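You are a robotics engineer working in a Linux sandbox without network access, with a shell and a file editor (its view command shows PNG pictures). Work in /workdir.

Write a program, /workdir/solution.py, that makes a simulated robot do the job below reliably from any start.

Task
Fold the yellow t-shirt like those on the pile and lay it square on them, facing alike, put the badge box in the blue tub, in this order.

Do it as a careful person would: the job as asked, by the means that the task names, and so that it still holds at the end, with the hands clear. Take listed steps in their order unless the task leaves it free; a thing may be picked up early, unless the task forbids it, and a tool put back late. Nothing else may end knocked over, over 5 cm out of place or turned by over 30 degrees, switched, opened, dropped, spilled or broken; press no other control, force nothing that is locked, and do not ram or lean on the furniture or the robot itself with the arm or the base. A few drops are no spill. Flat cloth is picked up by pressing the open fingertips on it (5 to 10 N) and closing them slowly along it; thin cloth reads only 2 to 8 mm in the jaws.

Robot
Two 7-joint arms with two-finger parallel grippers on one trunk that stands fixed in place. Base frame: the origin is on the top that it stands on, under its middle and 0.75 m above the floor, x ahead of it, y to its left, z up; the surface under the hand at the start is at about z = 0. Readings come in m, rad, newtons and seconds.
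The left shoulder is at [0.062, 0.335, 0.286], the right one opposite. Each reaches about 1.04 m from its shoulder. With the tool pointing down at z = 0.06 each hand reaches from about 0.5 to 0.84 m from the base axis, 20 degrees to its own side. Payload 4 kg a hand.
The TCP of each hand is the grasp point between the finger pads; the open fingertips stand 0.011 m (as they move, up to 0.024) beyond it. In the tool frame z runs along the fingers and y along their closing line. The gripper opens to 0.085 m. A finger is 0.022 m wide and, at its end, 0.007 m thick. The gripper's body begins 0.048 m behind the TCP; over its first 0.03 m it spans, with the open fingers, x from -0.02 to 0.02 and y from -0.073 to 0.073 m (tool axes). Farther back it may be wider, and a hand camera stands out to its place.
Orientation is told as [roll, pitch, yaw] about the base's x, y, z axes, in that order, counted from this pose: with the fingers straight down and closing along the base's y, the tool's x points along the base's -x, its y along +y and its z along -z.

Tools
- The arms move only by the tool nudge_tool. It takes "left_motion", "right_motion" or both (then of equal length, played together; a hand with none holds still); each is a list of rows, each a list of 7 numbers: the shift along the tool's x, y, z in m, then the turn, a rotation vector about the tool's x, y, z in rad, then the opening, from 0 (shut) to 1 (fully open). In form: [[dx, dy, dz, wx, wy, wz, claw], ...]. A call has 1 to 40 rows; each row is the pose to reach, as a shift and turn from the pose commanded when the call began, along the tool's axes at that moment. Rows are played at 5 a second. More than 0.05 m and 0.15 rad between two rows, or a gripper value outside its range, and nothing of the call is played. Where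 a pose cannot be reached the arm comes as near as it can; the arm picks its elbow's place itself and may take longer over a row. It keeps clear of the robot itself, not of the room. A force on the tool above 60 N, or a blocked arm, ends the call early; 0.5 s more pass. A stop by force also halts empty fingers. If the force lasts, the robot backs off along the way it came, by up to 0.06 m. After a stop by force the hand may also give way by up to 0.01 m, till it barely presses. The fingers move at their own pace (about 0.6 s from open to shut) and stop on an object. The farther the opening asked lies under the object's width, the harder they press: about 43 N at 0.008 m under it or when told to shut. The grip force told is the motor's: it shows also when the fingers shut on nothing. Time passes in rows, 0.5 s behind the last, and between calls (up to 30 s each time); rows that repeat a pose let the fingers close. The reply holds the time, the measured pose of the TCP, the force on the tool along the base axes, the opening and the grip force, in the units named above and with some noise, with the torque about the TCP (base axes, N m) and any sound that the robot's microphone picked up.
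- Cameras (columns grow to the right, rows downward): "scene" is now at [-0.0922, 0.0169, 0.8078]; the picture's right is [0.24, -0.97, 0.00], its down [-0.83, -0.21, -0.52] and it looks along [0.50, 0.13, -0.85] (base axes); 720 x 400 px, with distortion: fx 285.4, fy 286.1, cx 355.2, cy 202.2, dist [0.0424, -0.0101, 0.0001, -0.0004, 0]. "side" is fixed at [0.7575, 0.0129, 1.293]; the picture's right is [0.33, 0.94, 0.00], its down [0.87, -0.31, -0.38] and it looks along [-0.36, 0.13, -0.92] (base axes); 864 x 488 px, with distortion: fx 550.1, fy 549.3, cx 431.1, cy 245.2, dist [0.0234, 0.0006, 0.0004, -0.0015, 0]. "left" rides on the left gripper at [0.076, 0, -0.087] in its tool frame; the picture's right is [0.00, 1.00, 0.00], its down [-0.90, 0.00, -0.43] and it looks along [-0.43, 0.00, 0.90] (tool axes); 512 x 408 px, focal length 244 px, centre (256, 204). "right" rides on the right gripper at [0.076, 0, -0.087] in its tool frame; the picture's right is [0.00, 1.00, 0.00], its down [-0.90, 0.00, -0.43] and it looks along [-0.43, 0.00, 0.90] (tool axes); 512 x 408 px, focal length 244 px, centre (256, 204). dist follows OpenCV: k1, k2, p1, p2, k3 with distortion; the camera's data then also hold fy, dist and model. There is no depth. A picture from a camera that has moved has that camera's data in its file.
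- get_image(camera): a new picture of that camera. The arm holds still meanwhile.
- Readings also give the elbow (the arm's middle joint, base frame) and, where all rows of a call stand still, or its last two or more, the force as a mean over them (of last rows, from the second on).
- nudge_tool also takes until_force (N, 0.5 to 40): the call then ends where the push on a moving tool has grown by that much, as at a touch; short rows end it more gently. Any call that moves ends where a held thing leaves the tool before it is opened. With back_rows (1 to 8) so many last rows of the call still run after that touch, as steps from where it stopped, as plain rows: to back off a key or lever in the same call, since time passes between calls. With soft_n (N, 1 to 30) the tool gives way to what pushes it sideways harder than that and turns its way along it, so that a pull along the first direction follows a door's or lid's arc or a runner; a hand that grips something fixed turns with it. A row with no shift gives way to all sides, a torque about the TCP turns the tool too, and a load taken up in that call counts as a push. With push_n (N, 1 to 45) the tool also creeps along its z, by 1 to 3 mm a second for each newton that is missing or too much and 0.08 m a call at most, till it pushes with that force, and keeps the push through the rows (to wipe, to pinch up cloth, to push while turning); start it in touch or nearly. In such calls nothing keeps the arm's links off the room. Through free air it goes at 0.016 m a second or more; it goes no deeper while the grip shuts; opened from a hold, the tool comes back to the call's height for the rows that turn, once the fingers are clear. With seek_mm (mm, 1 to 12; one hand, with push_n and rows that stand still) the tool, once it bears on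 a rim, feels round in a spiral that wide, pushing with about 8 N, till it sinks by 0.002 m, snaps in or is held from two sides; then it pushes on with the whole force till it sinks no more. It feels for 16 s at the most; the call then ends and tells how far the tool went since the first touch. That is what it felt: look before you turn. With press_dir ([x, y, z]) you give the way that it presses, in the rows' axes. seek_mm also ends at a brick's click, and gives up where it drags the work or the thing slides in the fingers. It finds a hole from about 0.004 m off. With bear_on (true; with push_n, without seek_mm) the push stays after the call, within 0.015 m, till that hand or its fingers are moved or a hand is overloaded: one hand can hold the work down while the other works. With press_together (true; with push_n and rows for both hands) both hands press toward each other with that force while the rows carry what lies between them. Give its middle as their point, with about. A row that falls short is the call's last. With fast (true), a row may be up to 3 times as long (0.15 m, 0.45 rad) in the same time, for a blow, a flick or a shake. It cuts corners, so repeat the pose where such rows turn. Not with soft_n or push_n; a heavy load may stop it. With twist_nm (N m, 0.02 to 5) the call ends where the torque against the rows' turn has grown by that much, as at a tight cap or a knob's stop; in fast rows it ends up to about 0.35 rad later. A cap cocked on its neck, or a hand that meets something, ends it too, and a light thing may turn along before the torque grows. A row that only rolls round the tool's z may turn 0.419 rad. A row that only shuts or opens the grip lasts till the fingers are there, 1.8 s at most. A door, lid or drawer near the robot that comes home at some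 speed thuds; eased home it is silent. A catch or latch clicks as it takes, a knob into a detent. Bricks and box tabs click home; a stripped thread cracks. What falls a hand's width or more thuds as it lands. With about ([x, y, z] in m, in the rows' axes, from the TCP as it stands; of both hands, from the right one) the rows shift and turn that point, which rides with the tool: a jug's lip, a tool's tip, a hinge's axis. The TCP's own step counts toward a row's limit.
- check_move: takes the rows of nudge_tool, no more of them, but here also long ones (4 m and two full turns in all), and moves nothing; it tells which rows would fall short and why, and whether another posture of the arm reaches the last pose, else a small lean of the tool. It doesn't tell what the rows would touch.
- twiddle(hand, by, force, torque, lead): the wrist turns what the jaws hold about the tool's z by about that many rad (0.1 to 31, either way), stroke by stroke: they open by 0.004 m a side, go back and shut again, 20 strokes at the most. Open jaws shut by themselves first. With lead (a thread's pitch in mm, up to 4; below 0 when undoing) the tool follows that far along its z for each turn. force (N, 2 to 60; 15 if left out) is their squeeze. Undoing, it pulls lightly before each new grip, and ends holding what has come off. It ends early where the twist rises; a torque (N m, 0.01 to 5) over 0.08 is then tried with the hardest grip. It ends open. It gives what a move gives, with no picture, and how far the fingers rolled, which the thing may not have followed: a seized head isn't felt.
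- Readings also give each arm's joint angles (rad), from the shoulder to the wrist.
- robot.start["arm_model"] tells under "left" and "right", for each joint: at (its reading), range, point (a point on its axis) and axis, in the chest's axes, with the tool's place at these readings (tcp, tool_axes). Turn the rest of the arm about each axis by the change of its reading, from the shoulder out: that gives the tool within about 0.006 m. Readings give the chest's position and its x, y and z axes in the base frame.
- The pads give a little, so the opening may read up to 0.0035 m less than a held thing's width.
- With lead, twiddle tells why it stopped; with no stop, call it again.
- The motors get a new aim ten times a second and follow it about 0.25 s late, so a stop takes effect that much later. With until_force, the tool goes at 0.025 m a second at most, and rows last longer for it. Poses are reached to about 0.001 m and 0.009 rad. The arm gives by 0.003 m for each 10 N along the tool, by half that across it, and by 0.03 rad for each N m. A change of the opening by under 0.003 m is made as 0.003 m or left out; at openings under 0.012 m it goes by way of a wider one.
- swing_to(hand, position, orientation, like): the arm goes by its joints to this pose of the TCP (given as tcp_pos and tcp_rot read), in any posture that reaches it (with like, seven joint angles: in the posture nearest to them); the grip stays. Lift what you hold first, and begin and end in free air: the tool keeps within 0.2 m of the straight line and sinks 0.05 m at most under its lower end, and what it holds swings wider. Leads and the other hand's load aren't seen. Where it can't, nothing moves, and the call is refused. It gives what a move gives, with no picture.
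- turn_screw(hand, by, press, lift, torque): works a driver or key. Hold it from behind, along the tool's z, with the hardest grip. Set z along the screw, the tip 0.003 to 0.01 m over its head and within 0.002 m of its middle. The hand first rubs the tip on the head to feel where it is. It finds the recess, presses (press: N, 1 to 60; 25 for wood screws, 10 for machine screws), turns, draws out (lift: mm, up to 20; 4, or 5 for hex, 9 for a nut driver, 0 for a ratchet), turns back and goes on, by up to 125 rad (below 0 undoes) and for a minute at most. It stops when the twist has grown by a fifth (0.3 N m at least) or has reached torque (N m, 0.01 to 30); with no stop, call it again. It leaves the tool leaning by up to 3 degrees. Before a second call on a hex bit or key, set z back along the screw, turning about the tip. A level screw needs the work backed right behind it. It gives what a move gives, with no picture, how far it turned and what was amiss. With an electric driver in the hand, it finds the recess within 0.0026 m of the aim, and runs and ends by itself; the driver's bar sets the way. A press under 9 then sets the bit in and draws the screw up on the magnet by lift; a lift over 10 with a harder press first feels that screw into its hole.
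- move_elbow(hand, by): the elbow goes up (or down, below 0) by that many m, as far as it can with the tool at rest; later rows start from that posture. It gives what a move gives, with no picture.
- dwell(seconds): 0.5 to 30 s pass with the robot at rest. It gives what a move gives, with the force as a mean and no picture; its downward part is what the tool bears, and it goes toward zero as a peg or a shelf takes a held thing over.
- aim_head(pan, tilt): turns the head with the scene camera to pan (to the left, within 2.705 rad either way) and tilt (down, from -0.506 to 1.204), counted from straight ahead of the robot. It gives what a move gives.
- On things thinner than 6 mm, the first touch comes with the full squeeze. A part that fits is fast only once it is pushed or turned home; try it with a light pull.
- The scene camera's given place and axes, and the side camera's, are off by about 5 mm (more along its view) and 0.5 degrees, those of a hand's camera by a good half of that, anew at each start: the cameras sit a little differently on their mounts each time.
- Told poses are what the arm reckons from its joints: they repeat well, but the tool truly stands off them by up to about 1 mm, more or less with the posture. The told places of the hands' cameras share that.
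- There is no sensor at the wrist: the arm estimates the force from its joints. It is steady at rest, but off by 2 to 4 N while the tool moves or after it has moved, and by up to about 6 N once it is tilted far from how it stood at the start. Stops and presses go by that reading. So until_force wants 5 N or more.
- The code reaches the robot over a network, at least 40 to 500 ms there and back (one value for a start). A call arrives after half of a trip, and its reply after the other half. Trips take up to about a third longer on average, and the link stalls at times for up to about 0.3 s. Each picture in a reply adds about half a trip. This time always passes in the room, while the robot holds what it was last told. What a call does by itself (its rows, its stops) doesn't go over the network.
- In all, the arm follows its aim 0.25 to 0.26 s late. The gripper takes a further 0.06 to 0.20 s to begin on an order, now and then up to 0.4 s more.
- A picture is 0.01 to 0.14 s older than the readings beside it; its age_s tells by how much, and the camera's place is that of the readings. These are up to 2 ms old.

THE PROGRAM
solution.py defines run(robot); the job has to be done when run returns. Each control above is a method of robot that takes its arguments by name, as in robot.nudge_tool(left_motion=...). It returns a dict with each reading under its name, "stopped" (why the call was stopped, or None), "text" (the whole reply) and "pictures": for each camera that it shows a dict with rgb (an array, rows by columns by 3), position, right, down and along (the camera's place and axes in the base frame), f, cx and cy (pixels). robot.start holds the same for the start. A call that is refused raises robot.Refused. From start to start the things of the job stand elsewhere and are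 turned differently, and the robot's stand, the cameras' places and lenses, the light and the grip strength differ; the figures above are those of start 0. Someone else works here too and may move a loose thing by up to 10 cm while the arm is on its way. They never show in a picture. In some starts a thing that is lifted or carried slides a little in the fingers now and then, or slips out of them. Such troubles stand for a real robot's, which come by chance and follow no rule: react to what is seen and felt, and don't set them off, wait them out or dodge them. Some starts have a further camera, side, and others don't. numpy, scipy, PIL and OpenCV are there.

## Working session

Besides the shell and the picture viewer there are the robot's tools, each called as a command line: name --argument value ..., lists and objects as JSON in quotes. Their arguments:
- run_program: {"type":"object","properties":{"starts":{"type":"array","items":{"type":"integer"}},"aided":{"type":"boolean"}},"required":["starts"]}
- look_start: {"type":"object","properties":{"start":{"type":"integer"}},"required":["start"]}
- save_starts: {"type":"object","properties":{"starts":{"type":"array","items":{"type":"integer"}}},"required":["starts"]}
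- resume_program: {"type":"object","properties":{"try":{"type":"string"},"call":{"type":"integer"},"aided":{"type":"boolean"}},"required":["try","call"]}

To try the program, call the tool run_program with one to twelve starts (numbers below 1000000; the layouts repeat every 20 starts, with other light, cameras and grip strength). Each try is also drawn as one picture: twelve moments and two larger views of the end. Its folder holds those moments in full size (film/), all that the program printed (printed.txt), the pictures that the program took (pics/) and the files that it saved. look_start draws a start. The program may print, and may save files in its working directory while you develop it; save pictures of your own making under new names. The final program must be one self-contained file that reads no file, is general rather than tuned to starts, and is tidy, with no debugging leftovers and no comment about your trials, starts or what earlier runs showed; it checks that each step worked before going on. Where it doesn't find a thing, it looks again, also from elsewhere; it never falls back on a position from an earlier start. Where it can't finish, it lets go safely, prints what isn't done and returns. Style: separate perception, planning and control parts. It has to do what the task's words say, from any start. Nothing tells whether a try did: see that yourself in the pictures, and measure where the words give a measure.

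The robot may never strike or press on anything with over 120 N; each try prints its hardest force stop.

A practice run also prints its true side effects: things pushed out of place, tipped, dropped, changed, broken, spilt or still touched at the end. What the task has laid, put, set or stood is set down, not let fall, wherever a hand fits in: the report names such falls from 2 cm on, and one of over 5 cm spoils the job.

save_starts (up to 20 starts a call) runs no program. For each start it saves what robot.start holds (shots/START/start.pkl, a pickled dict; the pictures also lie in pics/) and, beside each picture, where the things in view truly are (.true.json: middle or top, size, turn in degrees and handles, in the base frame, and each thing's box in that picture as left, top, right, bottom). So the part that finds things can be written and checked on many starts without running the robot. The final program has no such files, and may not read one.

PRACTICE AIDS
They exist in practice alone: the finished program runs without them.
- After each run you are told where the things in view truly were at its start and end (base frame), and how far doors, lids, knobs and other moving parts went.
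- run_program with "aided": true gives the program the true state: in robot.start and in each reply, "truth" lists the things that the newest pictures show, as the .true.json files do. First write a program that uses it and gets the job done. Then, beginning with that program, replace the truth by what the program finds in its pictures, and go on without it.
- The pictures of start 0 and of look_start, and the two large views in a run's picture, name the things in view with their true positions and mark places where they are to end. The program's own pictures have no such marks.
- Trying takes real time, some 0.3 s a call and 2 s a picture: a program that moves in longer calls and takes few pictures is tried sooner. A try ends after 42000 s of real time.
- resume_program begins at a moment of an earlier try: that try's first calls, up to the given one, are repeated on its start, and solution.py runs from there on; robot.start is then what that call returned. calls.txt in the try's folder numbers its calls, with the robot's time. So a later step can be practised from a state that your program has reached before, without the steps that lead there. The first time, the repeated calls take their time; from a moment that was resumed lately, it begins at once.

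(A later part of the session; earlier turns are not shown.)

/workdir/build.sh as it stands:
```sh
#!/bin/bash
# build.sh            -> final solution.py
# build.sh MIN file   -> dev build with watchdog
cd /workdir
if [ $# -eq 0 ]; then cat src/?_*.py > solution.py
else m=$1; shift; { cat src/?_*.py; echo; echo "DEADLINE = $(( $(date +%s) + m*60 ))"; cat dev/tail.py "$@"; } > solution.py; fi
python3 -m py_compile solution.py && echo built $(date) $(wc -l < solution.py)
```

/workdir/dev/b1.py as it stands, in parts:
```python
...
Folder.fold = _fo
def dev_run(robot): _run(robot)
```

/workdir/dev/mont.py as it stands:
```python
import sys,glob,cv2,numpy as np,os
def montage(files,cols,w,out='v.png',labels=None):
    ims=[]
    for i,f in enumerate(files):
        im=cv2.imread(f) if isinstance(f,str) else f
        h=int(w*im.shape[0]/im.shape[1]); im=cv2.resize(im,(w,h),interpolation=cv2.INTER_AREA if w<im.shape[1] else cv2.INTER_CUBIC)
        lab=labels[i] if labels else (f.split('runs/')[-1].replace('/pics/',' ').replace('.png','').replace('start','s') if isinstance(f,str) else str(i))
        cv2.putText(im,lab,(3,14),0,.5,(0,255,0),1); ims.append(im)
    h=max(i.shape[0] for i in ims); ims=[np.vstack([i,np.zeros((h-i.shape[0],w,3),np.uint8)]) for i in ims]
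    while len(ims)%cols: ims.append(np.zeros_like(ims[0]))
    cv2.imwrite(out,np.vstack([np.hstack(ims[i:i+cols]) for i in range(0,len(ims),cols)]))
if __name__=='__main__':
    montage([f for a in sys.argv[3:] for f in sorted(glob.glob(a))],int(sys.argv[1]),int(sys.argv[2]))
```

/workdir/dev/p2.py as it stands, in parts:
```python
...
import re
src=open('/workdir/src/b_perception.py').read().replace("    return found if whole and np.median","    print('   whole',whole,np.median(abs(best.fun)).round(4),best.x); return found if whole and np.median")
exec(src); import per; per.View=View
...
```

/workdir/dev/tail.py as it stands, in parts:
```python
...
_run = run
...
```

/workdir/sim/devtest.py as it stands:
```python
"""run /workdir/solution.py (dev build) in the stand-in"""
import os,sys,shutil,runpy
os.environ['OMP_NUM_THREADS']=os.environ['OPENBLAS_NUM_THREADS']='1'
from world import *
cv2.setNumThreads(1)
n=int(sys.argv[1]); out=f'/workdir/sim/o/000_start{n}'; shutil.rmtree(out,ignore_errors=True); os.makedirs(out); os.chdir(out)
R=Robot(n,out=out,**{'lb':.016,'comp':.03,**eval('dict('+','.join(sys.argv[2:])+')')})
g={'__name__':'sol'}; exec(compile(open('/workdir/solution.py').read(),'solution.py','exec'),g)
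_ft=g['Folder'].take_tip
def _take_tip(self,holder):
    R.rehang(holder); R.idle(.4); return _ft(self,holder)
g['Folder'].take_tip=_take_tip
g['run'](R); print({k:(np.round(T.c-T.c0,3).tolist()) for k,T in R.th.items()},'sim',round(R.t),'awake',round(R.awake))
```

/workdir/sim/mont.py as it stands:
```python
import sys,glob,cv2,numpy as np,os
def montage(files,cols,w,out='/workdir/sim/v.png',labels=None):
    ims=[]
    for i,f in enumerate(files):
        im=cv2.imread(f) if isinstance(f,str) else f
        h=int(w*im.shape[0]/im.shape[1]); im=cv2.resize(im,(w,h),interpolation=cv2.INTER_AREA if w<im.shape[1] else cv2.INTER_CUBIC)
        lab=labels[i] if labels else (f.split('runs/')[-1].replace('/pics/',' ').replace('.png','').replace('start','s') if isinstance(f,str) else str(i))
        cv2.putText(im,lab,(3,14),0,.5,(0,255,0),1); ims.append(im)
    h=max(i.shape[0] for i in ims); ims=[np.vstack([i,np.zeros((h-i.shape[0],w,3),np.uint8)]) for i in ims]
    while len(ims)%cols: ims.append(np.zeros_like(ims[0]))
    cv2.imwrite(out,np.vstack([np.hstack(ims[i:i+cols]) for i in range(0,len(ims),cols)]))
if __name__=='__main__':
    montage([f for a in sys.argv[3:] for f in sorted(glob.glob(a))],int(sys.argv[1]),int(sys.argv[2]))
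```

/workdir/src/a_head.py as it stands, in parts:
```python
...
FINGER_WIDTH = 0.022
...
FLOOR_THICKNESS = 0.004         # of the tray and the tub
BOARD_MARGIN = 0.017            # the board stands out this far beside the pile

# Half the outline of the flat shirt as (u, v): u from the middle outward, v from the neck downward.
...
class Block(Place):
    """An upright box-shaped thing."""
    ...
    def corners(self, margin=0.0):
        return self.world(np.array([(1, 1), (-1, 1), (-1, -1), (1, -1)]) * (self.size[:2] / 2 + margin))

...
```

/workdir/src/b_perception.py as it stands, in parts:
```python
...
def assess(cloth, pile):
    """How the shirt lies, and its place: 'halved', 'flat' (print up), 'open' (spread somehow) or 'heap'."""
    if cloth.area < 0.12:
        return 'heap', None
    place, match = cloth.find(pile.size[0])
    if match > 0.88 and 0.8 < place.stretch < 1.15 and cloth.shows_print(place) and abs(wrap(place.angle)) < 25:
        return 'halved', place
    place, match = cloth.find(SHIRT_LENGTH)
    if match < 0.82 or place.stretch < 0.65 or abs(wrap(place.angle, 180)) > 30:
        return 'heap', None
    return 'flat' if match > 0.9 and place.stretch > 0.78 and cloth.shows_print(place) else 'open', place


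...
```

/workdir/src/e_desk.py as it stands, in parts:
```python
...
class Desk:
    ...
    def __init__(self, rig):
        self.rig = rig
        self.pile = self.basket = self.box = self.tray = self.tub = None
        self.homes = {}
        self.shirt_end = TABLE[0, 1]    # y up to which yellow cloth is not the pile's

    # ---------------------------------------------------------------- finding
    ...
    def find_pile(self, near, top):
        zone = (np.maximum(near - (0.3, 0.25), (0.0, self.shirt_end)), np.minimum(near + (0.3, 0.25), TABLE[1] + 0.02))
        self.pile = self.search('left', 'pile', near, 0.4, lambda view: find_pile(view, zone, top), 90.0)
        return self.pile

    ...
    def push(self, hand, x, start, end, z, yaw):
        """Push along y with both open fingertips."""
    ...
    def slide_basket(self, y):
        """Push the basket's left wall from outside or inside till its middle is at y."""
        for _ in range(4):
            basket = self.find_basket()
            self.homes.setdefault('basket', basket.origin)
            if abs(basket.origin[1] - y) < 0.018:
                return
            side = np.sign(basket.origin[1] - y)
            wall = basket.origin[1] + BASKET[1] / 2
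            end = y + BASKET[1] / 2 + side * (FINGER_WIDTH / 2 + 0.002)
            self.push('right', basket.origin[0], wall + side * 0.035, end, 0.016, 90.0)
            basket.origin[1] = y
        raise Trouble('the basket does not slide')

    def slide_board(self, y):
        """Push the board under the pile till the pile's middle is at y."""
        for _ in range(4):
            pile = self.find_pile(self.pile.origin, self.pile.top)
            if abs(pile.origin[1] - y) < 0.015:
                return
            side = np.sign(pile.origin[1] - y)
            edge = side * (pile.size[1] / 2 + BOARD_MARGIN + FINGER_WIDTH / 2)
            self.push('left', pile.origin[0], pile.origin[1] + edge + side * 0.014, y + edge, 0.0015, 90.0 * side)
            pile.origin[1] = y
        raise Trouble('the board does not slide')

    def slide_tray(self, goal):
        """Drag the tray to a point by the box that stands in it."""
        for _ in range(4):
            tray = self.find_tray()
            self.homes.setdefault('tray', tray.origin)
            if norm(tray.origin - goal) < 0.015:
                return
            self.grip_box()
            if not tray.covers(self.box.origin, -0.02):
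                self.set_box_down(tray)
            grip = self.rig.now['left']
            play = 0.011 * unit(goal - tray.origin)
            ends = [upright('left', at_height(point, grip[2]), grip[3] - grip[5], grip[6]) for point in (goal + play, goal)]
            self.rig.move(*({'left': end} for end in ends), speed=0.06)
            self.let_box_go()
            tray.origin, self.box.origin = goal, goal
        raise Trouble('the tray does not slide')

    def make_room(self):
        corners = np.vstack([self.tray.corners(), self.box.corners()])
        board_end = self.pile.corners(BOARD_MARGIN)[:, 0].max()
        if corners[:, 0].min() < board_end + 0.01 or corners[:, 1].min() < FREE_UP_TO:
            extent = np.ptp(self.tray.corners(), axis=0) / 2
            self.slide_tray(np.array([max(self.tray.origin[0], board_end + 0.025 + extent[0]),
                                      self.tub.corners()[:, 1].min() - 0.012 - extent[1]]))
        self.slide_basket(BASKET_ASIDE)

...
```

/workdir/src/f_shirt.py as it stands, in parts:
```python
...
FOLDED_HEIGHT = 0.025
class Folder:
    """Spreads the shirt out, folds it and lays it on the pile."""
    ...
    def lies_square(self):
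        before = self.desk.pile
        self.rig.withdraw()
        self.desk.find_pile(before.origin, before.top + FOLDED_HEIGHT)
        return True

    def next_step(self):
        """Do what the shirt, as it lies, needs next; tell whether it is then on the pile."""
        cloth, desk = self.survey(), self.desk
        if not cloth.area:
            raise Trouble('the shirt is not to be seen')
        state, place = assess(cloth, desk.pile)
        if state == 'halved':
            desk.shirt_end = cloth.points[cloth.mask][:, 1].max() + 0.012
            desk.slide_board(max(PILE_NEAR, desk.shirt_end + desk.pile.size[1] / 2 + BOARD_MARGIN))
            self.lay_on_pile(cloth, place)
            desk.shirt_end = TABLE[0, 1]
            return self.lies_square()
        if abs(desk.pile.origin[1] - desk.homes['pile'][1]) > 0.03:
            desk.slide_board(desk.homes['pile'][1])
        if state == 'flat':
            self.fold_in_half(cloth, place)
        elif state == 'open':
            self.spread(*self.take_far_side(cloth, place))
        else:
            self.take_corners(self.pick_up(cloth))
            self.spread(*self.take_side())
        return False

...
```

```bash
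cd /workdir/sim; grep -v "^   \|^>\|hanging_tip\|find_tip" o/000_start6/log.txt | cut -c1-150 | sed -n 12,200p; python mont.py 8 240 'o/000_start6/m*0.68.png'
```

```text
< [41] t=64.0 find_tray B([0.673 0.529] -50 [0.105 0.085 0.009])
< [41] t=64.0 slide_tray None
< [43] t=65.4 find_basket B([ 0.408 -0.108] 4 [0.31 0.24 0.06])
< [48] t=78.7 find_basket B([ 0.408 -0.372] 4 [0.31 0.24 0.06])
< [48] t=78.7 slide_basket None
< [52] t=81.3 assess (heap,None)
< [56] t=89.6 pick_up right
< [66] t=101.5 take_tip None
< [69] t=108.6 hand_over None
< [76] t=113.2 take_tip None
< [78] t=117.4 take_corners None
< [80] t=121.1 find_doubled_shirt (0.960,right,47.153,P([0.548 0.385] 133),P([-0.118  0.385] 227))
< [85] t=129.7 pinch None
< [85] t=129.7 take_side (,right)
< [90] t=143.2 spread None
< [90] t=143.2 next_step False
  fit 0.37 match 0.59 W([0.428 0.407] 179 1.00) area 0.278 print False
  fit 0.68 match 0.97 W([0.436 0.406] 176 0.89) area 0.278 print False
< [94] t=145.0 assess (open,W([0.436 0.406] 176 0.89))
< [96] t=150.5 pinch None
< [96] t=150.5 take_far_side (,right)
< [101] t=163.6 spread None
< [101] t=163.6 next_step False
  fit 0.37 match 0.62 W([0.43  0.385] 174 0.95) area 0.265 print True
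  fit 0.68 match 0.97 W([0.434 0.384] 173 0.87) area 0.265 print True
< [105] t=165.4 assess (flat,W([0.434 0.384] 173 0.87))
< [107] t=173.2 pinch None
< [112] t=185.5 fold_in_half None
< [112] t=185.5 next_step False
  fit 0.37 match 0.98 W([ 0.44  -0.216] -1 0.74) area 0.150 print True
  fit 0.68 match 0.49 W([0.404 0.384] -176 0.96) area 0.150 print False
< [116] t=189.7 assess (heap,None)
< [120] t=197.0 pinch None
< [120] t=197.0 pick_up right
< [128] t=206.8 take_tip None
< [131] t=213.9 hand_over None
< [138] t=218.3 take_tip None
< [140] t=222.5 take_corners None
< [142] t=226.3 find_doubled_shirt (0.954,right,46.781,P([0.542 0.387] 133),P([-0.112  0.387] 227))
< [147] t=234.8 pinch None
< [147] t=234.8 take_side (,right)
< [152] t=248.5 spread None
< [152] t=248.5 next_step False
< [156] t=250.3 assess (heap,None)
< [160] t=257.6 pinch None
< [160] t=257.6 pick_up left
< [168] t=268.3 take_tip None
< [171] t=275.3 hand_over None
< [190] t=286.8 take_tip None
< [192] t=291.0 take_corners None
< [194] t=294.7 find_doubled_shirt (0.939,right,45.207,P([0.537 0.393] 135),P([-0.107  0.393] 225))
< [199] t=303.3 pinch None
< [199] t=303.3 take_side (,right)
< [204] t=317.0 spread None
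< [204] t=317.0 next_step False
  fit 0.37 match 0.61 W([0.436 0.44 ] 177 0.98) area 0.274 print False
  fit 0.68 match 0.97 W([0.446 0.442] 174 0.88) area 0.274 print False
< [208] t=318.8 assess (open,W([0.446 0.442] 174 0.88))
< [210] t=323.9 pinch None
< [210] t=323.9 take_far_side (,right)
< [215] t=336.8 spread None
< [215] t=336.8 next_step False
  fit 0.37 match 0.70 W([ 0.424 -0.243] 12 0.99) area 0.220 print False
  fit 0.68 match 0.93 W([0.415 0.354] 176 0.76) area 0.220 print True
< [219] t=338.6 assess (open,W([0.415 0.354] 176 0.76))
< [221] t=344.2 pinch None
< [221] t=344.2 take_far_side (,right)
< [226] t=357.1 spread None
< [226] t=357.1 next_step False
  fit 0.37 match 0.80 W([0.404 0.258] -177 0.89) area 0.226 print False
  fit 0.68 match 0.94 W([0.382 0.328] 179 0.75) area 0.226 print False
< [230] t=358.9 assess (open,W([0.382 0.328] 179 0.75))
< [232] t=364.0 pinch None
< [232] t=364.0 take_far_side (,right)
< [237] t=376.8 spread None
< [237] t=376.8 next_step False
  fit 0.37 match 0.75 W([0.434 0.305] -180 1.01) area 0.226 print True
  fit 0.68 match 0.91 W([0.437 0.304] 174 0.74) area 0.226 print True
< [241] t=378.5 assess (open,W([0.437 0.304] 174 0.74))
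< [243] t=383.7 pinch None
< [243] t=383.7 take_far_side (,right)
< [248] t=396.6 spread None
< [248] t=396.6 next_step False
  fit 0.37 match 0.81 W([0.312 0.24 ] -155 0.64) area 0.182 print False
  fit 0.68 match 0.80 W([0.411 0.32 ] 178 0.72) area 0.182 print False
< [252] t=398.4 assess (heap,None)
< [256] t=405.7 pinch None
< [256] t=405.7 pick_up right
< [264] t=415.5 take_tip None
< [267] t=422.6 hand_over None
< [282] t=432.7 take_tip None
< [284] t=436.9 take_corners None
< [286] t=440.7 find_doubled_shirt (0.535,left,32.903,P([ 0.395 -0.161] 33),P([ 0.035 -0.161] -33))
< [286] t=440.7 take_side TROUBLE the shirt is not held by a hem corner
< [286] t=440.7 next_step TROUBLE the shirt is not held by a hem corner
PRINT Trying again: the shirt is not held by a hem corner.
PUT DOWN
< [293] t=448.7 assess (heap,None)
< [297] t=456.0 pinch None
< [297] t=456.0 pick_up right
< [307] t=467.5 take_tip None
< [310] t=474.7 hand_over None
< [317] t=479.0 take_tip None
< [319] t=483.2 take_corners None
< [321] t=487.0 find_doubled_shirt (0.897,right,40.270,P([0.471 0.423] 140),P([-0.041  0.423] 220))
< [326] t=495.3 pinch None
< [326] t=495.3 take_side (,right)
< [331] t=508.6 spread None
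< [331] t=508.6 next_step False
  fit 0.37 match 0.65 W([0.346 0.315] -168 0.91) area 0.240 print False
  fit 0.68 match 0.96 W([0.404 0.371] 170 0.82) area 0.240 print False
< [335] t=510.4 assess (open,W([0.404 0.371] 170 0.82))
< [337] t=516.0 pinch None
< [337] t=516.0 take_far_side (,right)
< [342] t=529.1 spread None
< [342] t=529.1 next_step False
  fit 0.37 match 0.86 W([ 0.4   -0.211] -3 0.94) area 0.213 print True
  fit 0.68 match 0.87 W([0.432 0.291] 173 0.77) area 0.213 print True
< [346] t=530.9 assess (open,W([0.432 0.291] 173 0.77))
< [348] t=536.0 pinch None
< [348] t=536.0 take_far_side (,right)
< [353] t=548.9 spread None
< [353] t=548.9 next_step False
  fit 0.37 match 0.78 W([ 0.262 -0.148] -29 0.65) area 0.156 print False
  fit 0.68 match 0.62 W([ 0.389 -0.254] 0 0.81) area 0.156 print False
< [357] t=550.7 assess (heap,None)
< [361] t=558.1 pinch None
< [361] t=558.1 pick_up right
< [369] t=569.0 take_tip None
< [372] t=575.7 hand_over None
< [385] t=582.1 take_tip None
< [387] t=586.3 take_corners None
< [389] t=590.0 find_doubled_shirt (0.871,left,42.267,P([ 0.499 -0.099] 42),P([-0.069 -0.099] -42))
< [394] t=599.0 pinch None
< [394] t=599.0 take_side (,left)
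< [399] t=612.5 spread None
< [399] t=612.5 next_step False
PRINT Giving up: the shirt could not be folded. Not done: fold the shirt onto the pile, put the moved things back, put the badge box in the tub, take 
END 612.5 Thu Dec 31 21:18:08 2026
```

View /workdir/sim/v.png

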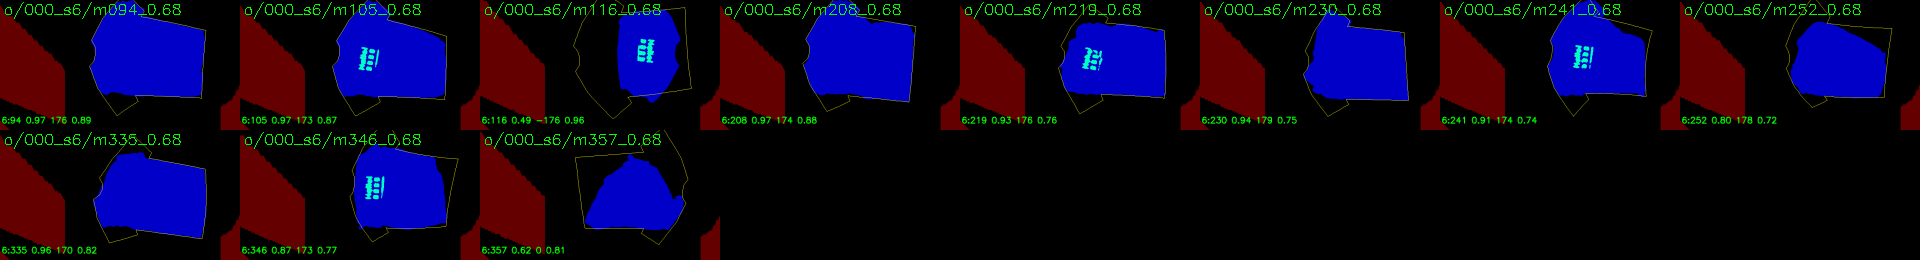

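```bash
cd /workdir; python3 - <<'E'
def sub(f,a,b):
    s=open(f).read(); assert s.count(a)==1,(f,a,s.count(a)); open(f,'w').write(s.replace(a,b))
e='src/e_desk.py'
sub(e,'''        """Push the board under the pile till the pile's middle is at y."""
        for _ in range(4):
            pile = self.find_pile(self.pile.origin, self.pile.top)
            if abs(pile.origin[1] - y) < 0.015:
                return
            side = np.sign(pile.origin[1] - y)
            edge = side * (pile.size[1] / 2 + BOARD_MARGIN + FINGER_WIDTH / 2)
            self.push('left', pile.origin[0], pile.origin[1] + edge + side * 0.014, y + edge, 0.0015, 90.0 * side)
            pile.origin[1] = y
''','''        """Push the board under the pile till its middle is at y."""
        for _ in range(4):
            x, now = self.find_pile(self.pile.origin, self.pile.top).origin + self.board_offset
            if abs(now - y) < 0.015:
                return
            side = np.sign(now - y)
            edge = side * (BOARD[1] + FINGER_WIDTH) / 2
            self.push('left', x, now + edge + side * 0.016, y + edge, 0.0015, 90.0 * side)
            self.pile.origin[1] += y - now
''')
sub(e,'''        self.homes = {}
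''','''        self.homes = {}
        self.board_offset = np.zeros(2)     # of the board's middle from the pile's
''')
sub(e,"board_end = self.pile.corners(BOARD_MARGIN)[:, 0].max()","board_end = Block(*self.pile.origin, self.pile.angle, BOARD).corners()[:, 0].max()")
sub('src/a_head.py','''BOARD_MARGIN = 0.017            # the board stands out this far beside the pile
''','')
sub('src/a_head.py','''BOX = (''','''BOARD = (0.39, 0.32, 0.006)     # under the pile
BOX = (''')
f='src/f_shirt.py'
sub(f,"desk.shirt_end + desk.pile.size[1] / 2 + BOARD_MARGIN","desk.shirt_end + BOARD[1] / 2")
sub(f,'''        self.desk.find_pile(before.origin, before.top + FOLDED_HEIGHT)
''','''        after = self.desk.find_pile(before.origin, before.top + FOLDED_HEIGHT)
        self.desk.board_offset = before.origin - after.origin
''')
sub('src/b_perception.py',"0.8 < place.stretch < 1.15","0.68 < place.stretch < 1.2")
sub('src/b_perception.py',"match > 0.9 and place.stretch > 0.78","match > 0.88 and place.stretch > 0.72")
s=open('dev/b1.py').read()
s=s.replace('''def dev_run(robot): _run(robot)''','''_ls = Folder.lies_square
def _lsq(self):
    try: return _ls(self)
    except Trouble: self.desk.pile.top += 0.02; return True
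Folder.lies_square = _lsq
_ns = Folder.next_step
def _nx(self):
    return _ns(self)
def dev_run(robot): _run(robot)''')
open('dev/b1.py','w').write(s)
E
./build.sh 170 dev/b1.py; cd sim; (timeout 400 python devtest.py 3 > a.txt 2>&1 & timeout 400 python devtest.py 2 lb=.02 > b.txt 2>&1; wait); cat a.txt b.txt | cut -c1-200; grep -v "^  \|^>" o/000_start3/log.txt | cut -c1-170 | tail -32
```

```text
built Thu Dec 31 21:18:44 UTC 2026 1491
!! [36] t=57.8 hand touches basket 13
Trying again: the shirt is not held by a hem corner.
!! [202] t=323.8 self 10 18 0.018
The shirt is on the pile and the badge box is in the tub.
{'basket': [0.0, -0.275, 0.0], 'board': [0.0, -0.012, 0.0], 'pile': [0.0, -0.012, 0.0], 'box': [0.044, 0.211, 0.0], 'tub': [0.0, 0.0, 0.0], 'tray': [0.006, 0.004, 0.0]} sim 401 awake 230
!! [36] t=57.2 hand touches basket 13
!! [179] t=282.4 self 10 20 0.017
The shirt is on the pile and the badge box is in the tub.
{'basket': [0.0, -0.262, 0.0], 'board': [0.0, -0.006, 0.0], 'pile': [0.0, -0.006, 0.0], 'box': [-0.029, 0.179, 0.0], 'tub': [0.0, 0.0, 0.0], 'tray': [-0.0, 0.006, 0.0]} sim 358 awake 199
< [175] t=273.3 spread None
< [175] t=273.3 next_step False
< [179] t=275.1 assess (flat,W([ 0.419 -0.203] 7 0.87))
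< [181] t=280.6 pinch None
< [186] t=290.8 fold_in_half None
< [186] t=290.8 next_step False
< [190] t=292.7 assess (halved,W([ 0.406 -0.203] 1 0.73))
< [192] t=295.3 find_pile B([0.384 0.725] 1 [0.373 0.293 0.045])
< [197] t=309.0 find_pile B([0.391 0.322] 1 [0.373 0.293 0.045])
< [197] t=309.0 slide_board None
< [199] t=315.0 pinch None
< [204] t=328.7 lay_on_pile None
< [210] t=334.7 find_pile B([0.397 0.309] 1 [0.367 0.314 0.07 ])
< [210] t=334.7 lies_square True
< [210] t=334.7 next_step True
< [213] t=338.8 find_pile B([0.397 0.309] 1 [0.365 0.315 0.07 ])
< [220] t=357.1 find_pile B([0.39  0.701] 1 [0.366 0.309 0.07 ])
< [220] t=357.1 slide_board None
< [222] t=358.3 find_basket B([ 0.405 -0.369] 4 [0.31 0.24 0.06])
< [222] t=358.3 slide_basket None
< [224] t=360.5 find_tray B([0.658 0.524] -18 [0.105 0.085 0.009])
< [226] t=361.7 find_box B([0.669 0.53 ] -16 [0.075 0.05  0.03 ])
< [234] t=375.2 find_tray B([0.637 0.462] -18 [0.105 0.085 0.009])
< [234] t=375.2 slide_tray None
< [236] t=376.8 find_tub B([0.67  0.678] -88 [0.15  0.11  0.035])
< [238] t=378.4 find_box B([0.628 0.459] -16 [0.075 0.05  0.03 ])
< [240] t=379.5 find_box B([0.628 0.459] -16 [0.075 0.05  0.03 ])
< [249] t=397.8 find_tub B([0.671 0.678] -88 [0.15  0.11  0.035])
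< [251] t=399.0 find_box B([0.674 0.672] -87 [0.075 0.05  0.03 ])
< [251] t=399.0 put_box_in_tub None
PRINT The shirt is on the pile and the badge box is in the tub.
END 401.1 Thu Dec 31 21:20:20 2026
```

```bash
cd /workdir; sed -i "s/self.homes.setdefault('basket', basket.origin)/self.homes.setdefault('basket', basket.origin.copy())/; s/self.homes.setdefault('tray', tray.origin)/self.homes.setdefault('tray', tray.origin.copy())/" src/e_desk.py; ./build.sh 175 dev/b1.py
```

```text
built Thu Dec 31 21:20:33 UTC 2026 1491
```

run_program --starts '[0,1,2,3,4,5,6,7,8,9,10,11]' --aided true

```text
start 0: the program ran to its end; ended at 160 s after 76 calls; force stops 0; side effects: shirt basket was pushed out of place; fair tee is still touched; picture: runs/006_start0/film.png
truly, at the start (base frame, m): yellow t-shirt middle [0.398, -0.129, 0.05], its own corners (two of the hem, then the upper outer ends) [[0.357, -0.226, 0.006], [0.374, -0.195, 0.006], [0.438, -0.226, 0.035], [0.425, -0.224, 0.008]], the middle of its top edge [0.42, -0.07, 0.083], 13% lying open; badge box middle [0.669, 0.55, 0.019], turned 81.0 degrees; fair tub top [0.657, 0.706, 0.004], turned 88.0 degrees; shirt basket middle [0.404, -0.125, 0.03], turned 90.0 degrees; folded yellow t-shirt middle [0.376, 0.734, 0.035], turned 93.0 degrees; helper tray middle [0.669, 0.55, 0.005], turned 77.0 degrees; folded yellow t-shirt middle [0.372, 0.728, 0.015], turned 90.0 degrees; yellow plug middle [0.147, 0.425, 0.012], turned -91.0 degrees; shirt board middle [0.378, 0.732, 0.003], turned 91.0 degrees
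truly, at the end (base frame, m): yellow t-shirt middle [0.39, 0.11, 0.008], its own corners (two of the hem, then the upper outer ends) [[0.436, 0.201, 0.002], [0.239, 0.381, 0.03], [0.332, -0.025, 0.005], [0.732, -0.023, 0.001]], the middle of its top edge [0.383, -0.164, 0.002], 64% lying open; badge box middle [0.669, 0.55, 0.019], turned 81.0 degrees; fair tub top [0.657, 0.706, 0.004], turned 88.0 degrees; yellow plug middle [0.147, 0.425, 0.012], turned -91.0 degrees; grey plug middle [0.079, 0.435, 0.011], turned -178.0 degrees; blue plug middle [0.113, 0.455, 0.011], turned -178.0 degrees; white plug middle [0.011, 0.42, 0.012], turned -78.0 degrees; green plug middle [0.045, 0.47, 0.011], turned -21.0 degrees

start 1: the program ran to its end; ended at 176 s after 95 calls; force stops 0; side effects: shirt basket was pushed out of place; fair tee is still touched; picture: runs/006_start1/film.png
truly, at the start (base frame, m): yellow t-shirt middle [0.404, -0.097, 0.05], its own corners (two of the hem, then the upper outer ends) [[0.369, -0.196, 0.006], [0.384, -0.164, 0.006], [0.45, -0.191, 0.035], [0.436, -0.19, 0.008]], the middle of its top edge [0.423, -0.036, 0.083], 12% lying open; badge box middle [0.652, 0.503, 0.019], turned 80.0 degrees; fair tub top [0.647, 0.7, 0.004], turned 90.0 degrees; shirt basket middle [0.41, -0.093, 0.03], turned 94.0 degrees; folded yellow t-shirt middle [0.376, 0.732, 0.035], turned 91.0 degrees; folded yellow t-shirt middle [0.37, 0.728, 0.015], turned 89.0 degrees; shirt board middle [0.377, 0.73, 0.003], turned 90.0 degrees; helper tray middle [0.652, 0.503, 0.005], turned 76.0 degrees; blue tub middle [0.647, 0.7, 0.018], turned 90.0 degrees
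truly, at the end (base frame, m): yellow t-shirt middle [0.618, -0.06, 0.688], its own corners (two of the hem, then the upper outer ends) [[0.602, -0.095, 0.592], [0.576, 0.014, 0.367], [0.547, -0.079, 0.534], [0.651, -0.04, 0.602]], the middle of its top edge [0.624, -0.108, 0.695], 7% lying open; badge box middle [0.653, 0.551, 0.019], turned 80.0 degrees; fair tub top [0.647, 0.7, 0.004], turned 90.0 degrees; helper tray middle [0.656, 0.547, 0.005], turned 80.0 degrees

start 2: the program ran to its end; ended at 171 s after 88 calls; force stops 0; side effects: shirt basket was pushed out of place; fair tee is still touched; picture: runs/006_start2/film.png
truly, at the start (base frame, m): yellow t-shirt middle [0.404, -0.115, 0.05], its own corners (two of the hem, then the upper outer ends) [[0.373, -0.215, 0.006], [0.387, -0.183, 0.006], [0.453, -0.207, 0.035], [0.44, -0.207, 0.008]], the middle of its top edge [0.421, -0.054, 0.083], 12% lying open; badge box middle [0.677, 0.514, 0.019], turned -174.0 degrees; fair tub top [0.647, 0.695, 0.004], turned 93.0 degrees; shirt basket middle [0.41, -0.111, 0.03], turned 96.0 degrees; helper tray middle [0.677, 0.514, 0.005], turned -178.0 degrees; folded yellow t-shirt middle [0.376, 0.732, 0.035], turned 91.0 degrees; folded yellow t-shirt middle [0.37, 0.728, 0.015], turned 89.0 degrees; yellow plug middle [0.147, 0.425, 0.012], turned -91.0 degrees; shirt board middle [0.377, 0.73, 0.003], turned 90.0 degrees
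truly, at the end (base frame, m): yellow t-shirt middle [0.365, 0.095, 0.009], its own corners (two of the hem, then the upper outer ends) [[0.401, 0.385, 0.002], [0.196, 0.476, 0.021], [0.364, -0.04, 0.01], [0.701, -0.068, 0.005]], the middle of its top edge [0.341, -0.195, 0.002], 59% lying open; badge box middle [0.674, 0.561, 0.019], turned -173.0 degrees; fair tub top [0.647, 0.695, 0.004], turned 93.0 degrees; yellow plug middle [0.147, 0.425, 0.012], turned -91.0 degrees; blue plug middle [0.113, 0.455, 0.011], turned -178.0 degrees; grey plug middle [0.079, 0.435, 0.011], turned -178.0 degrees; green plug middle [0.045, 0.47, 0.011], turned -21.0 degrees; yellow lead middle [0.147, 0.635, 0.007]; white plug middle [0.011, 0.42, 0.012], turned -78.0 degrees; grey lead middle [0.079, 0.645, 0.007]; blue lead middle [0.113, 0.665, 0.007]; red plug middle [-0.023, 0.46, 0.011], turned -5.0 degrees; lead tray middle [0.062, 0.655, 0.005], turned 90.0 degrees; white lead middle [0.011, 0.63, 0.007]; green lead middle [0.045, 0.68, 0.007]; shirt basket middle [0.405, -0.365, 0.03], turned 91.0 degrees

start 3: the program ran to its end; ended at 184 s after 93 calls; force stops 0; side effects: helper tray was pushed out of place; shirt basket was pushed out of place; picture: runs/006_start3/film.png
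truly, at the start (base frame, m): yellow t-shirt middle [0.399, -0.1, 0.05], its own corners (two of the hem, then the upper outer ends) [[0.365, -0.2, 0.006], [0.38, -0.168, 0.006], [0.446, -0.194, 0.035], [0.432, -0.193, 0.008]], the middle of its top edge [0.416, -0.04, 0.083], 12% lying open; badge box middle [0.626, 0.463, 0.019], turned 165.0 degrees; fair tub top [0.667, 0.68, 0.004], turned 92.0 degrees; shirt basket middle [0.404, -0.096, 0.03], turned 94.0 degrees; helper tray middle [0.626, 0.463, 0.005], turned 161.0 degrees; folded yellow t-shirt middle [0.376, 0.732, 0.035], turned 91.0 degrees; folded yellow t-shirt middle [0.37, 0.728, 0.015], turned 89.0 degrees
truly, at the end (base frame, m): yellow t-shirt middle [0.414, -0.032, 0.026], its own corners (two of the hem, then the upper outer ends) [[0.539, 0.177, 0.002], [0.465, 0.138, 0.041], [0.547, 0.043, 0.002], [0.479, -0.126, 0.041]], the middle of its top edge [0.426, -0.16, 0.061], 23% lying open; badge box middle [0.656, 0.537, 0.019], turned 167.0 degrees; fair tub top [0.667, 0.68, 0.004], turned 92.0 degrees; shirt basket middle [0.403, -0.365, 0.03], turned 90.0 degrees
Trying again: the shirt is not held by a hem corner.
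Trying again: an arm did not get to its place.
Trying again: an arm did not get to its place.
Giving up: an arm did not get to its place. Not done: put the moved things back, put the badge box in the tub, take the hands away.

start 4: the program ran to its end; ended at 166 s after 93 calls; force stops 0; side effects: shirt basket was pushed out of place; fair tee is still touched; picture: runs/006_start4/film.png
truly, at the start (base frame, m): yellow t-shirt middle [0.409, -0.108, 0.05], its own corners (two of the hem, then the upper outer ends) [[0.365, -0.204, 0.006], [0.383, -0.174, 0.006], [0.446, -0.206, 0.035], [0.432, -0.205, 0.008]], the middle of its top edge [0.433, -0.05, 0.083], 13% lying open; badge box middle [0.661, 0.517, 0.019], turned 67.0 degrees; fair tub top [0.647, 0.7, 0.004], turned 90.0 degrees; shirt basket middle [0.415, -0.105, 0.03], turned 88.0 degrees; helper tray middle [0.661, 0.517, 0.005], turned 63.0 degrees; folded yellow t-shirt middle [0.377, 0.726, 0.035], turned 92.0 degrees; folded yellow t-shirt middle [0.371, 0.721, 0.015], turned 89.0 degrees; shirt board middle [0.378, 0.724, 0.003], turned 91.0 degrees; blue tub middle [0.647, 0.7, 0.018], turned 90.0 degrees; yellow plug middle [0.147, 0.425, 0.012], turned -91.0 degrees
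truly, at the end (base frame, m): yellow t-shirt middle [0.796, 0.147, 0.425], its own corners (two of the hem, then the upper outer ends) [[0.8, 0.275, 0.516], [0.768, 0.4, 0.276], [0.783, 0.138, 0.058], [0.828, -0.149, 0.576]], the middle of its top edge [0.815, -0.107, 0.342], 12% lying open; badge box middle [0.667, 0.549, 0.019], turned 69.0 degrees; fair tub top [0.647, 0.7, 0.004], turned 90.0 degrees

start 5: the program ran to its end; ended at 143 s after 93 calls; force stops 0; side effects: shirt basket was pushed out of place; helper tray was pushed out of place; picture: runs/006_start5/film.png
truly, at the start (base frame, m): yellow t-shirt middle [0.386, -0.144, 0.05], its own corners (two of the hem, then the upper outer ends) [[0.344, -0.241, 0.006], [0.362, -0.21, 0.006], [0.426, -0.241, 0.035], [0.412, -0.239, 0.008]], the middle of its top edge [0.408, -0.085, 0.083], 13% lying open; badge box middle [0.651, 0.481, 0.019], turned -113.0 degrees; fair tub top [0.659, 0.703, 0.004], turned 97.0 degrees; shirt basket middle [0.392, -0.14, 0.03], turned 90.0 degrees; helper tray middle [0.651, 0.481, 0.005], turned -117.0 degrees; yellow plug middle [0.147, 0.425, 0.012], turned -91.0 degrees; folded yellow t-shirt middle [0.376, 0.732, 0.035], turned 91.0 degrees; folded yellow t-shirt middle [0.37, 0.728, 0.015], turned 89.0 degrees; blue plug middle [0.113, 0.455, 0.011], turned -178.0 degrees; shirt board middle [0.377, 0.73, 0.003], turned 90.0 degrees
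truly, at the end (base frame, m): yellow t-shirt middle [0.413, 0.021, 0.033], its own corners (two of the hem, then the upper outer ends) [[0.495, -0.047, 0.002], [0.499, -0.018, 0.047], [0.367, 0.102, 0.001], [0.492, 0.04, 0.001]], the middle of its top edge [0.38, 0.039, 0.002], 12% lying open; badge box middle [0.663, 0.54, 0.019], turned -109.0 degrees; fair tub top [0.659, 0.703, 0.004], turned 97.0 degrees; shirt basket middle [0.393, -0.365, 0.03], turned 90.0 degrees; helper tray middle [0.669, 0.535, 0.005], turned -109.0 degrees
Trying again: the end of the hanging shirt cannot be gripped.
Trying again: an arm did not get to its place.
Giving up: an arm did not get to its place. Not done: fold the shirt onto the pile, put the moved things back, put the badge box in the tub, take the hands away.

start 6: the program ran to its end; ended at 169 s after 95 calls; force stops 0; side effects: helper tray was pushed out of place; shirt basket was pushed out of place; fair tee is still touched; picture: runs/006_start6/film.png
truly, at the start (base frame, m): yellow t-shirt middle [0.4, -0.109, 0.05], its own corners (two of the hem, then the upper outer ends) [[0.364, -0.209, 0.006], [0.38, -0.177, 0.006], [0.445, -0.204, 0.035], [0.432, -0.203, 0.008]], the middle of its top edge [0.418, -0.049, 0.083], 12% lying open; badge box middle [0.592, 0.452, 0.019], turned -47.0 degrees; fair tub top [0.647, 0.7, 0.004], turned 90.0 degrees; shirt basket middle [0.405, -0.105, 0.03], turned 94.0 degrees; helper tray middle [0.592, 0.452, 0.005], turned -51.0 degrees; folded yellow t-shirt middle [0.376, 0.732, 0.035], turned 91.0 degrees; folded yellow t-shirt middle [0.37, 0.728, 0.015], turned 89.0 degrees; yellow plug middle [0.147, 0.425, 0.012], turned -91.0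 degrees; shirt board middle [0.377, 0.73, 0.003], turned 90.0 degrees; blue plug middle [0.113, 0.455, 0.011], turned -178.0 degrees; blue tub middle [0.647, 0.7, 0.018], turned 90.0 degrees; yellow lead middle [0.147, 0.635, 0.007]; grey plug middle [0.079, 0.435, 0.011], turned -178.0 degrees
truly, at the end (base frame, m): yellow t-shirt middle [0.612, -0.079, 0.614], its own corners (two of the hem, then the upper outer ends) [[0.606, -0.023, 0.384], [0.519, -0.02, 0.317], [0.569, -0.099, 0.437], [0.655, -0.118, 0.582]], the middle of its top edge [0.569, -0.088, 0.638], 9% lying open; badge box middle [0.664, 0.546, 0.019], turned -44.0 degrees; fair tub top [0.647, 0.7, 0.004], turned 90.0 degrees

start 7: the program ran to its end; ended at 181 s after 91 calls; force stops 0; side effects: helper tray was pushed out of place; shirt basket was pushed out of place; fair tee is still touched; picture: runs/006_start7/film.png
truly, at the start (base frame, m): yellow t-shirt middle [0.404, -0.125, 0.05], its own corners (two of the hem, then the upper outer ends) [[0.358, -0.22, 0.006], [0.377, -0.19, 0.006], [0.439, -0.223, 0.035], [0.426, -0.221, 0.008]], the middle of its top edge [0.429, -0.067, 0.083], 12% lying open; badge box middle [0.653, 0.451, 0.019], turned 50.0 degrees; fair tub top [0.66, 0.702, 0.004], turned 94.0 degrees; shirt basket middle [0.41, -0.121, 0.03], turned 87.0 degrees; helper tray middle [0.653, 0.451, 0.005], turned 46.0 degrees; yellow plug middle [0.147, 0.425, 0.012], turned -91.0 degrees
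truly, at the end (base frame, m): yellow t-shirt middle [0.618, -0.063, 0.7], its own corners (two of the hem, then the upper outer ends) [[0.636, -0.101, 0.588], [0.565, -0.009, 0.354], [0.577, -0.12, 0.816], [0.659, -0.046, 0.6]], the middle of its top edge [0.613, -0.112, 0.693], 8% lying open; badge box middle [0.671, 0.546, 0.019], turned 52.0 degrees; fair tub top [0.66, 0.702, 0.004], turned 94.0 degrees; helper tray middle [0.676, 0.535, 0.005], turned 52.0 degrees

start 8: the program ran to its end; ended at 176 s after 98 calls; force stops 0; side effects: shirt basket was pushed out of place; fair tee is still touched; picture: runs/006_start8/film.png
truly, at the start (base frame, m): yellow t-shirt middle [0.391, -0.126, 0.05], its own corners (two of the hem, then the upper outer ends) [[0.354, -0.225, 0.006], [0.37, -0.194, 0.006], [0.435, -0.221, 0.035], [0.422, -0.221, 0.008]], the middle of its top edge [0.411, -0.066, 0.083], 12% lying open; badge box middle [0.653, 0.507, 0.019], turned -117.0 degrees; fair tub top [0.662, 0.683, 0.004], turned 94.0 degrees; shirt basket middle [0.397, -0.123, 0.03], turned 93.0 degrees; helper tray middle [0.653, 0.507, 0.005], turned -121.0 degrees; folded yellow t-shirt middle [0.376, 0.732, 0.035], turned 91.0 degrees; blue tub middle [0.662, 0.683, 0.018], turned 94.0 degrees; folded yellow t-shirt middle [0.37, 0.728, 0.015], turned 89.0 degrees; shirt board middle [0.377, 0.73, 0.003], turned 90.0 degrees
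truly, at the end (base frame, m): yellow t-shirt middle [0.331, 0.089, 0.01], its own corners (two of the hem, then the upper outer ends) [[0.261, 0.028, 0.016], [0.217, 0.472, 0.004], [0.377, 0.011, 0.019], [0.625, -0.059, 0.004]], the middle of its top edge [0.305, -0.168, 0.002], 42% lying open; badge box middle [0.663, 0.525, 0.019], turned -114.0 degrees; fair tub top [0.662, 0.683, 0.004], turned 94.0 degrees; shirt basket middle [0.397, -0.364, 0.03], turned 90.0 degrees; helper tray middle [0.663, 0.521, 0.005], turned -114.0 degrees

start 9: the program ran to its end; ended at 128 s after 87 calls; force stops 0; side effects: shirt basket was pushed out of place; picture: runs/006_start9/film.png
truly, at the start (base frame, m): yellow t-shirt middle [0.404, -0.114, 0.05], its own corners (two of the hem, then the upper outer ends) [[0.368, -0.214, 0.006], [0.384, -0.182, 0.006], [0.449, -0.209, 0.035], [0.436, -0.208, 0.008]], the middle of its top edge [0.423, -0.054, 0.083], 12% lying open; badge box middle [0.657, 0.537, 0.019], turned -82.0 degrees; fair tub top [0.649, 0.695, 0.004], turned 94.0 degrees; shirt basket middle [0.41, -0.111, 0.03], turned 93.0 degrees; folded yellow t-shirt middle [0.376, 0.732, 0.035], turned 91.0 degrees; folded yellow t-shirt middle [0.37, 0.728, 0.015], turned 89.0 degrees; helper tray middle [0.657, 0.537, 0.005], turned -86.0 degrees; yellow plug middle [0.147, 0.425, 0.012], turned -91.0 degrees; shirt board middle [0.377, 0.73, 0.003], turned 90.0 degrees
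truly, at the end (base frame, m): yellow t-shirt middle [0.415, 0.034, 0.033], its own corners (two of the hem, then the upper outer ends) [[0.469, -0.075, 0.014], [0.422, -0.075, 0.067], [0.363, 0.135, 0.001], [0.458, 0.031, 0.001]], the middle of its top edge [0.434, 0.043, 0.001], 11% lying open; badge box middle [0.657, 0.537, 0.019], turned -82.0 degrees; fair tub top [0.649, 0.695, 0.004], turned 94.0 degrees; shirt basket middle [0.413, -0.365, 0.03], turned 92.0 degrees; helper tray middle [0.657, 0.537, 0.005], turned -86.0 degrees
Trying again: the end of the hanging shirt cannot be gripped.
Trying again: an arm did not get to its place.
Giving up: an arm did not get to its place. Not done: fold the shirt onto the pile, put the moved things back, put the badge box in the tub, take the hands away.

start 10: the program ran to its end; ended at 179 s after 91 calls; force stops 0; side effects: shirt basket was pushed out of place; helper tray was pushed out of place; picture: runs/006_start10/film.png
truly, at the start (base frame, m): yellow t-shirt middle [0.395, -0.095, 0.05], its own corners (two of the hem, then the upper outer ends) [[0.361, -0.195, 0.006], [0.376, -0.163, 0.006], [0.442, -0.189, 0.035], [0.428, -0.188, 0.008]], the middle of its top edge [0.413, -0.034, 0.083], 12% lying open; badge box middle [0.631, 0.458, 0.019], turned 125.0 degrees; fair tub top [0.665, 0.683, 0.004], turned 90.0 degrees; helper tray middle [0.631, 0.458, 0.005], turned 121.0 degrees; shirt basket middle [0.401, -0.091, 0.03], turned 94.0 degrees; yellow plug middle [0.147, 0.425, 0.012], turned -91.0 degrees; blue plug middle [0.113, 0.455, 0.011], turned -178.0 degrees; folded yellow t-shirt middle [0.376, 0.732, 0.035], turned 91.0 degrees; folded yellow t-shirt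 middle [0.37, 0.728, 0.015], turned 89.0 degrees; shirt board middle [0.377, 0.73, 0.003], turned 90.0 degrees; grey plug middle [0.079, 0.435, 0.011], turned -178.0 degrees
truly, at the end (base frame, m): yellow t-shirt middle [0.338, 0.065, 0.011], its own corners (two of the hem, then the upper outer ends) [[0.282, 0.014, 0.039], [0.224, 0.45, 0.005], [0.369, -0.042, 0.01], [0.654, -0.04, 0.004]], the middle of its top edge [0.346, -0.191, 0.002], 43% lying open; badge box middle [0.661, 0.528, 0.019], turned 124.0 degrees; fair tub top [0.665, 0.683, 0.004], turned 90.0 degrees; helper tray middle [0.658, 0.519, 0.005], turned 124.0 degrees

start 11: the program ran to its end; ended at 172 s after 107 calls; force stops 0; side effects: shirt basket was pushed out of place; fair tee is still touched; picture: runs/006_start11/film.png
truly, at the start (base frame, m): yellow t-shirt middle [0.4, -0.131, 0.05], its own corners (two of the hem, then the upper outer ends) [[0.352, -0.224, 0.006], [0.371, -0.195, 0.006], [0.433, -0.23, 0.035], [0.419, -0.228, 0.008]], the middle of its top edge [0.427, -0.073, 0.083], 12% lying open; badge box middle [0.659, 0.511, 0.019], turned -158.0 degrees; fair tub top [0.671, 0.699, 0.004], turned 90.0 degrees; shirt basket middle [0.407, -0.128, 0.03], turned 86.0 degrees
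truly, at the end (base frame, m): yellow t-shirt middle [0.619, -0.061, 0.591], its own corners (two of the hem, then the upper outer ends) [[0.635, -0.11, 0.232], [0.546, -0.011, 0.328], [0.592, -0.092, 0.83], [0.701, -0.02, 0.43]], the middle of its top edge [0.591, -0.101, 0.709], 7% lying open; badge box middle [0.656, 0.553, 0.019], turned -154.0 degrees; fair tub top [0.671, 0.699, 0.004], turned 90.0 degrees; shirt basket middle [0.412, -0.37, 0.03], turned 90.0 degrees
```

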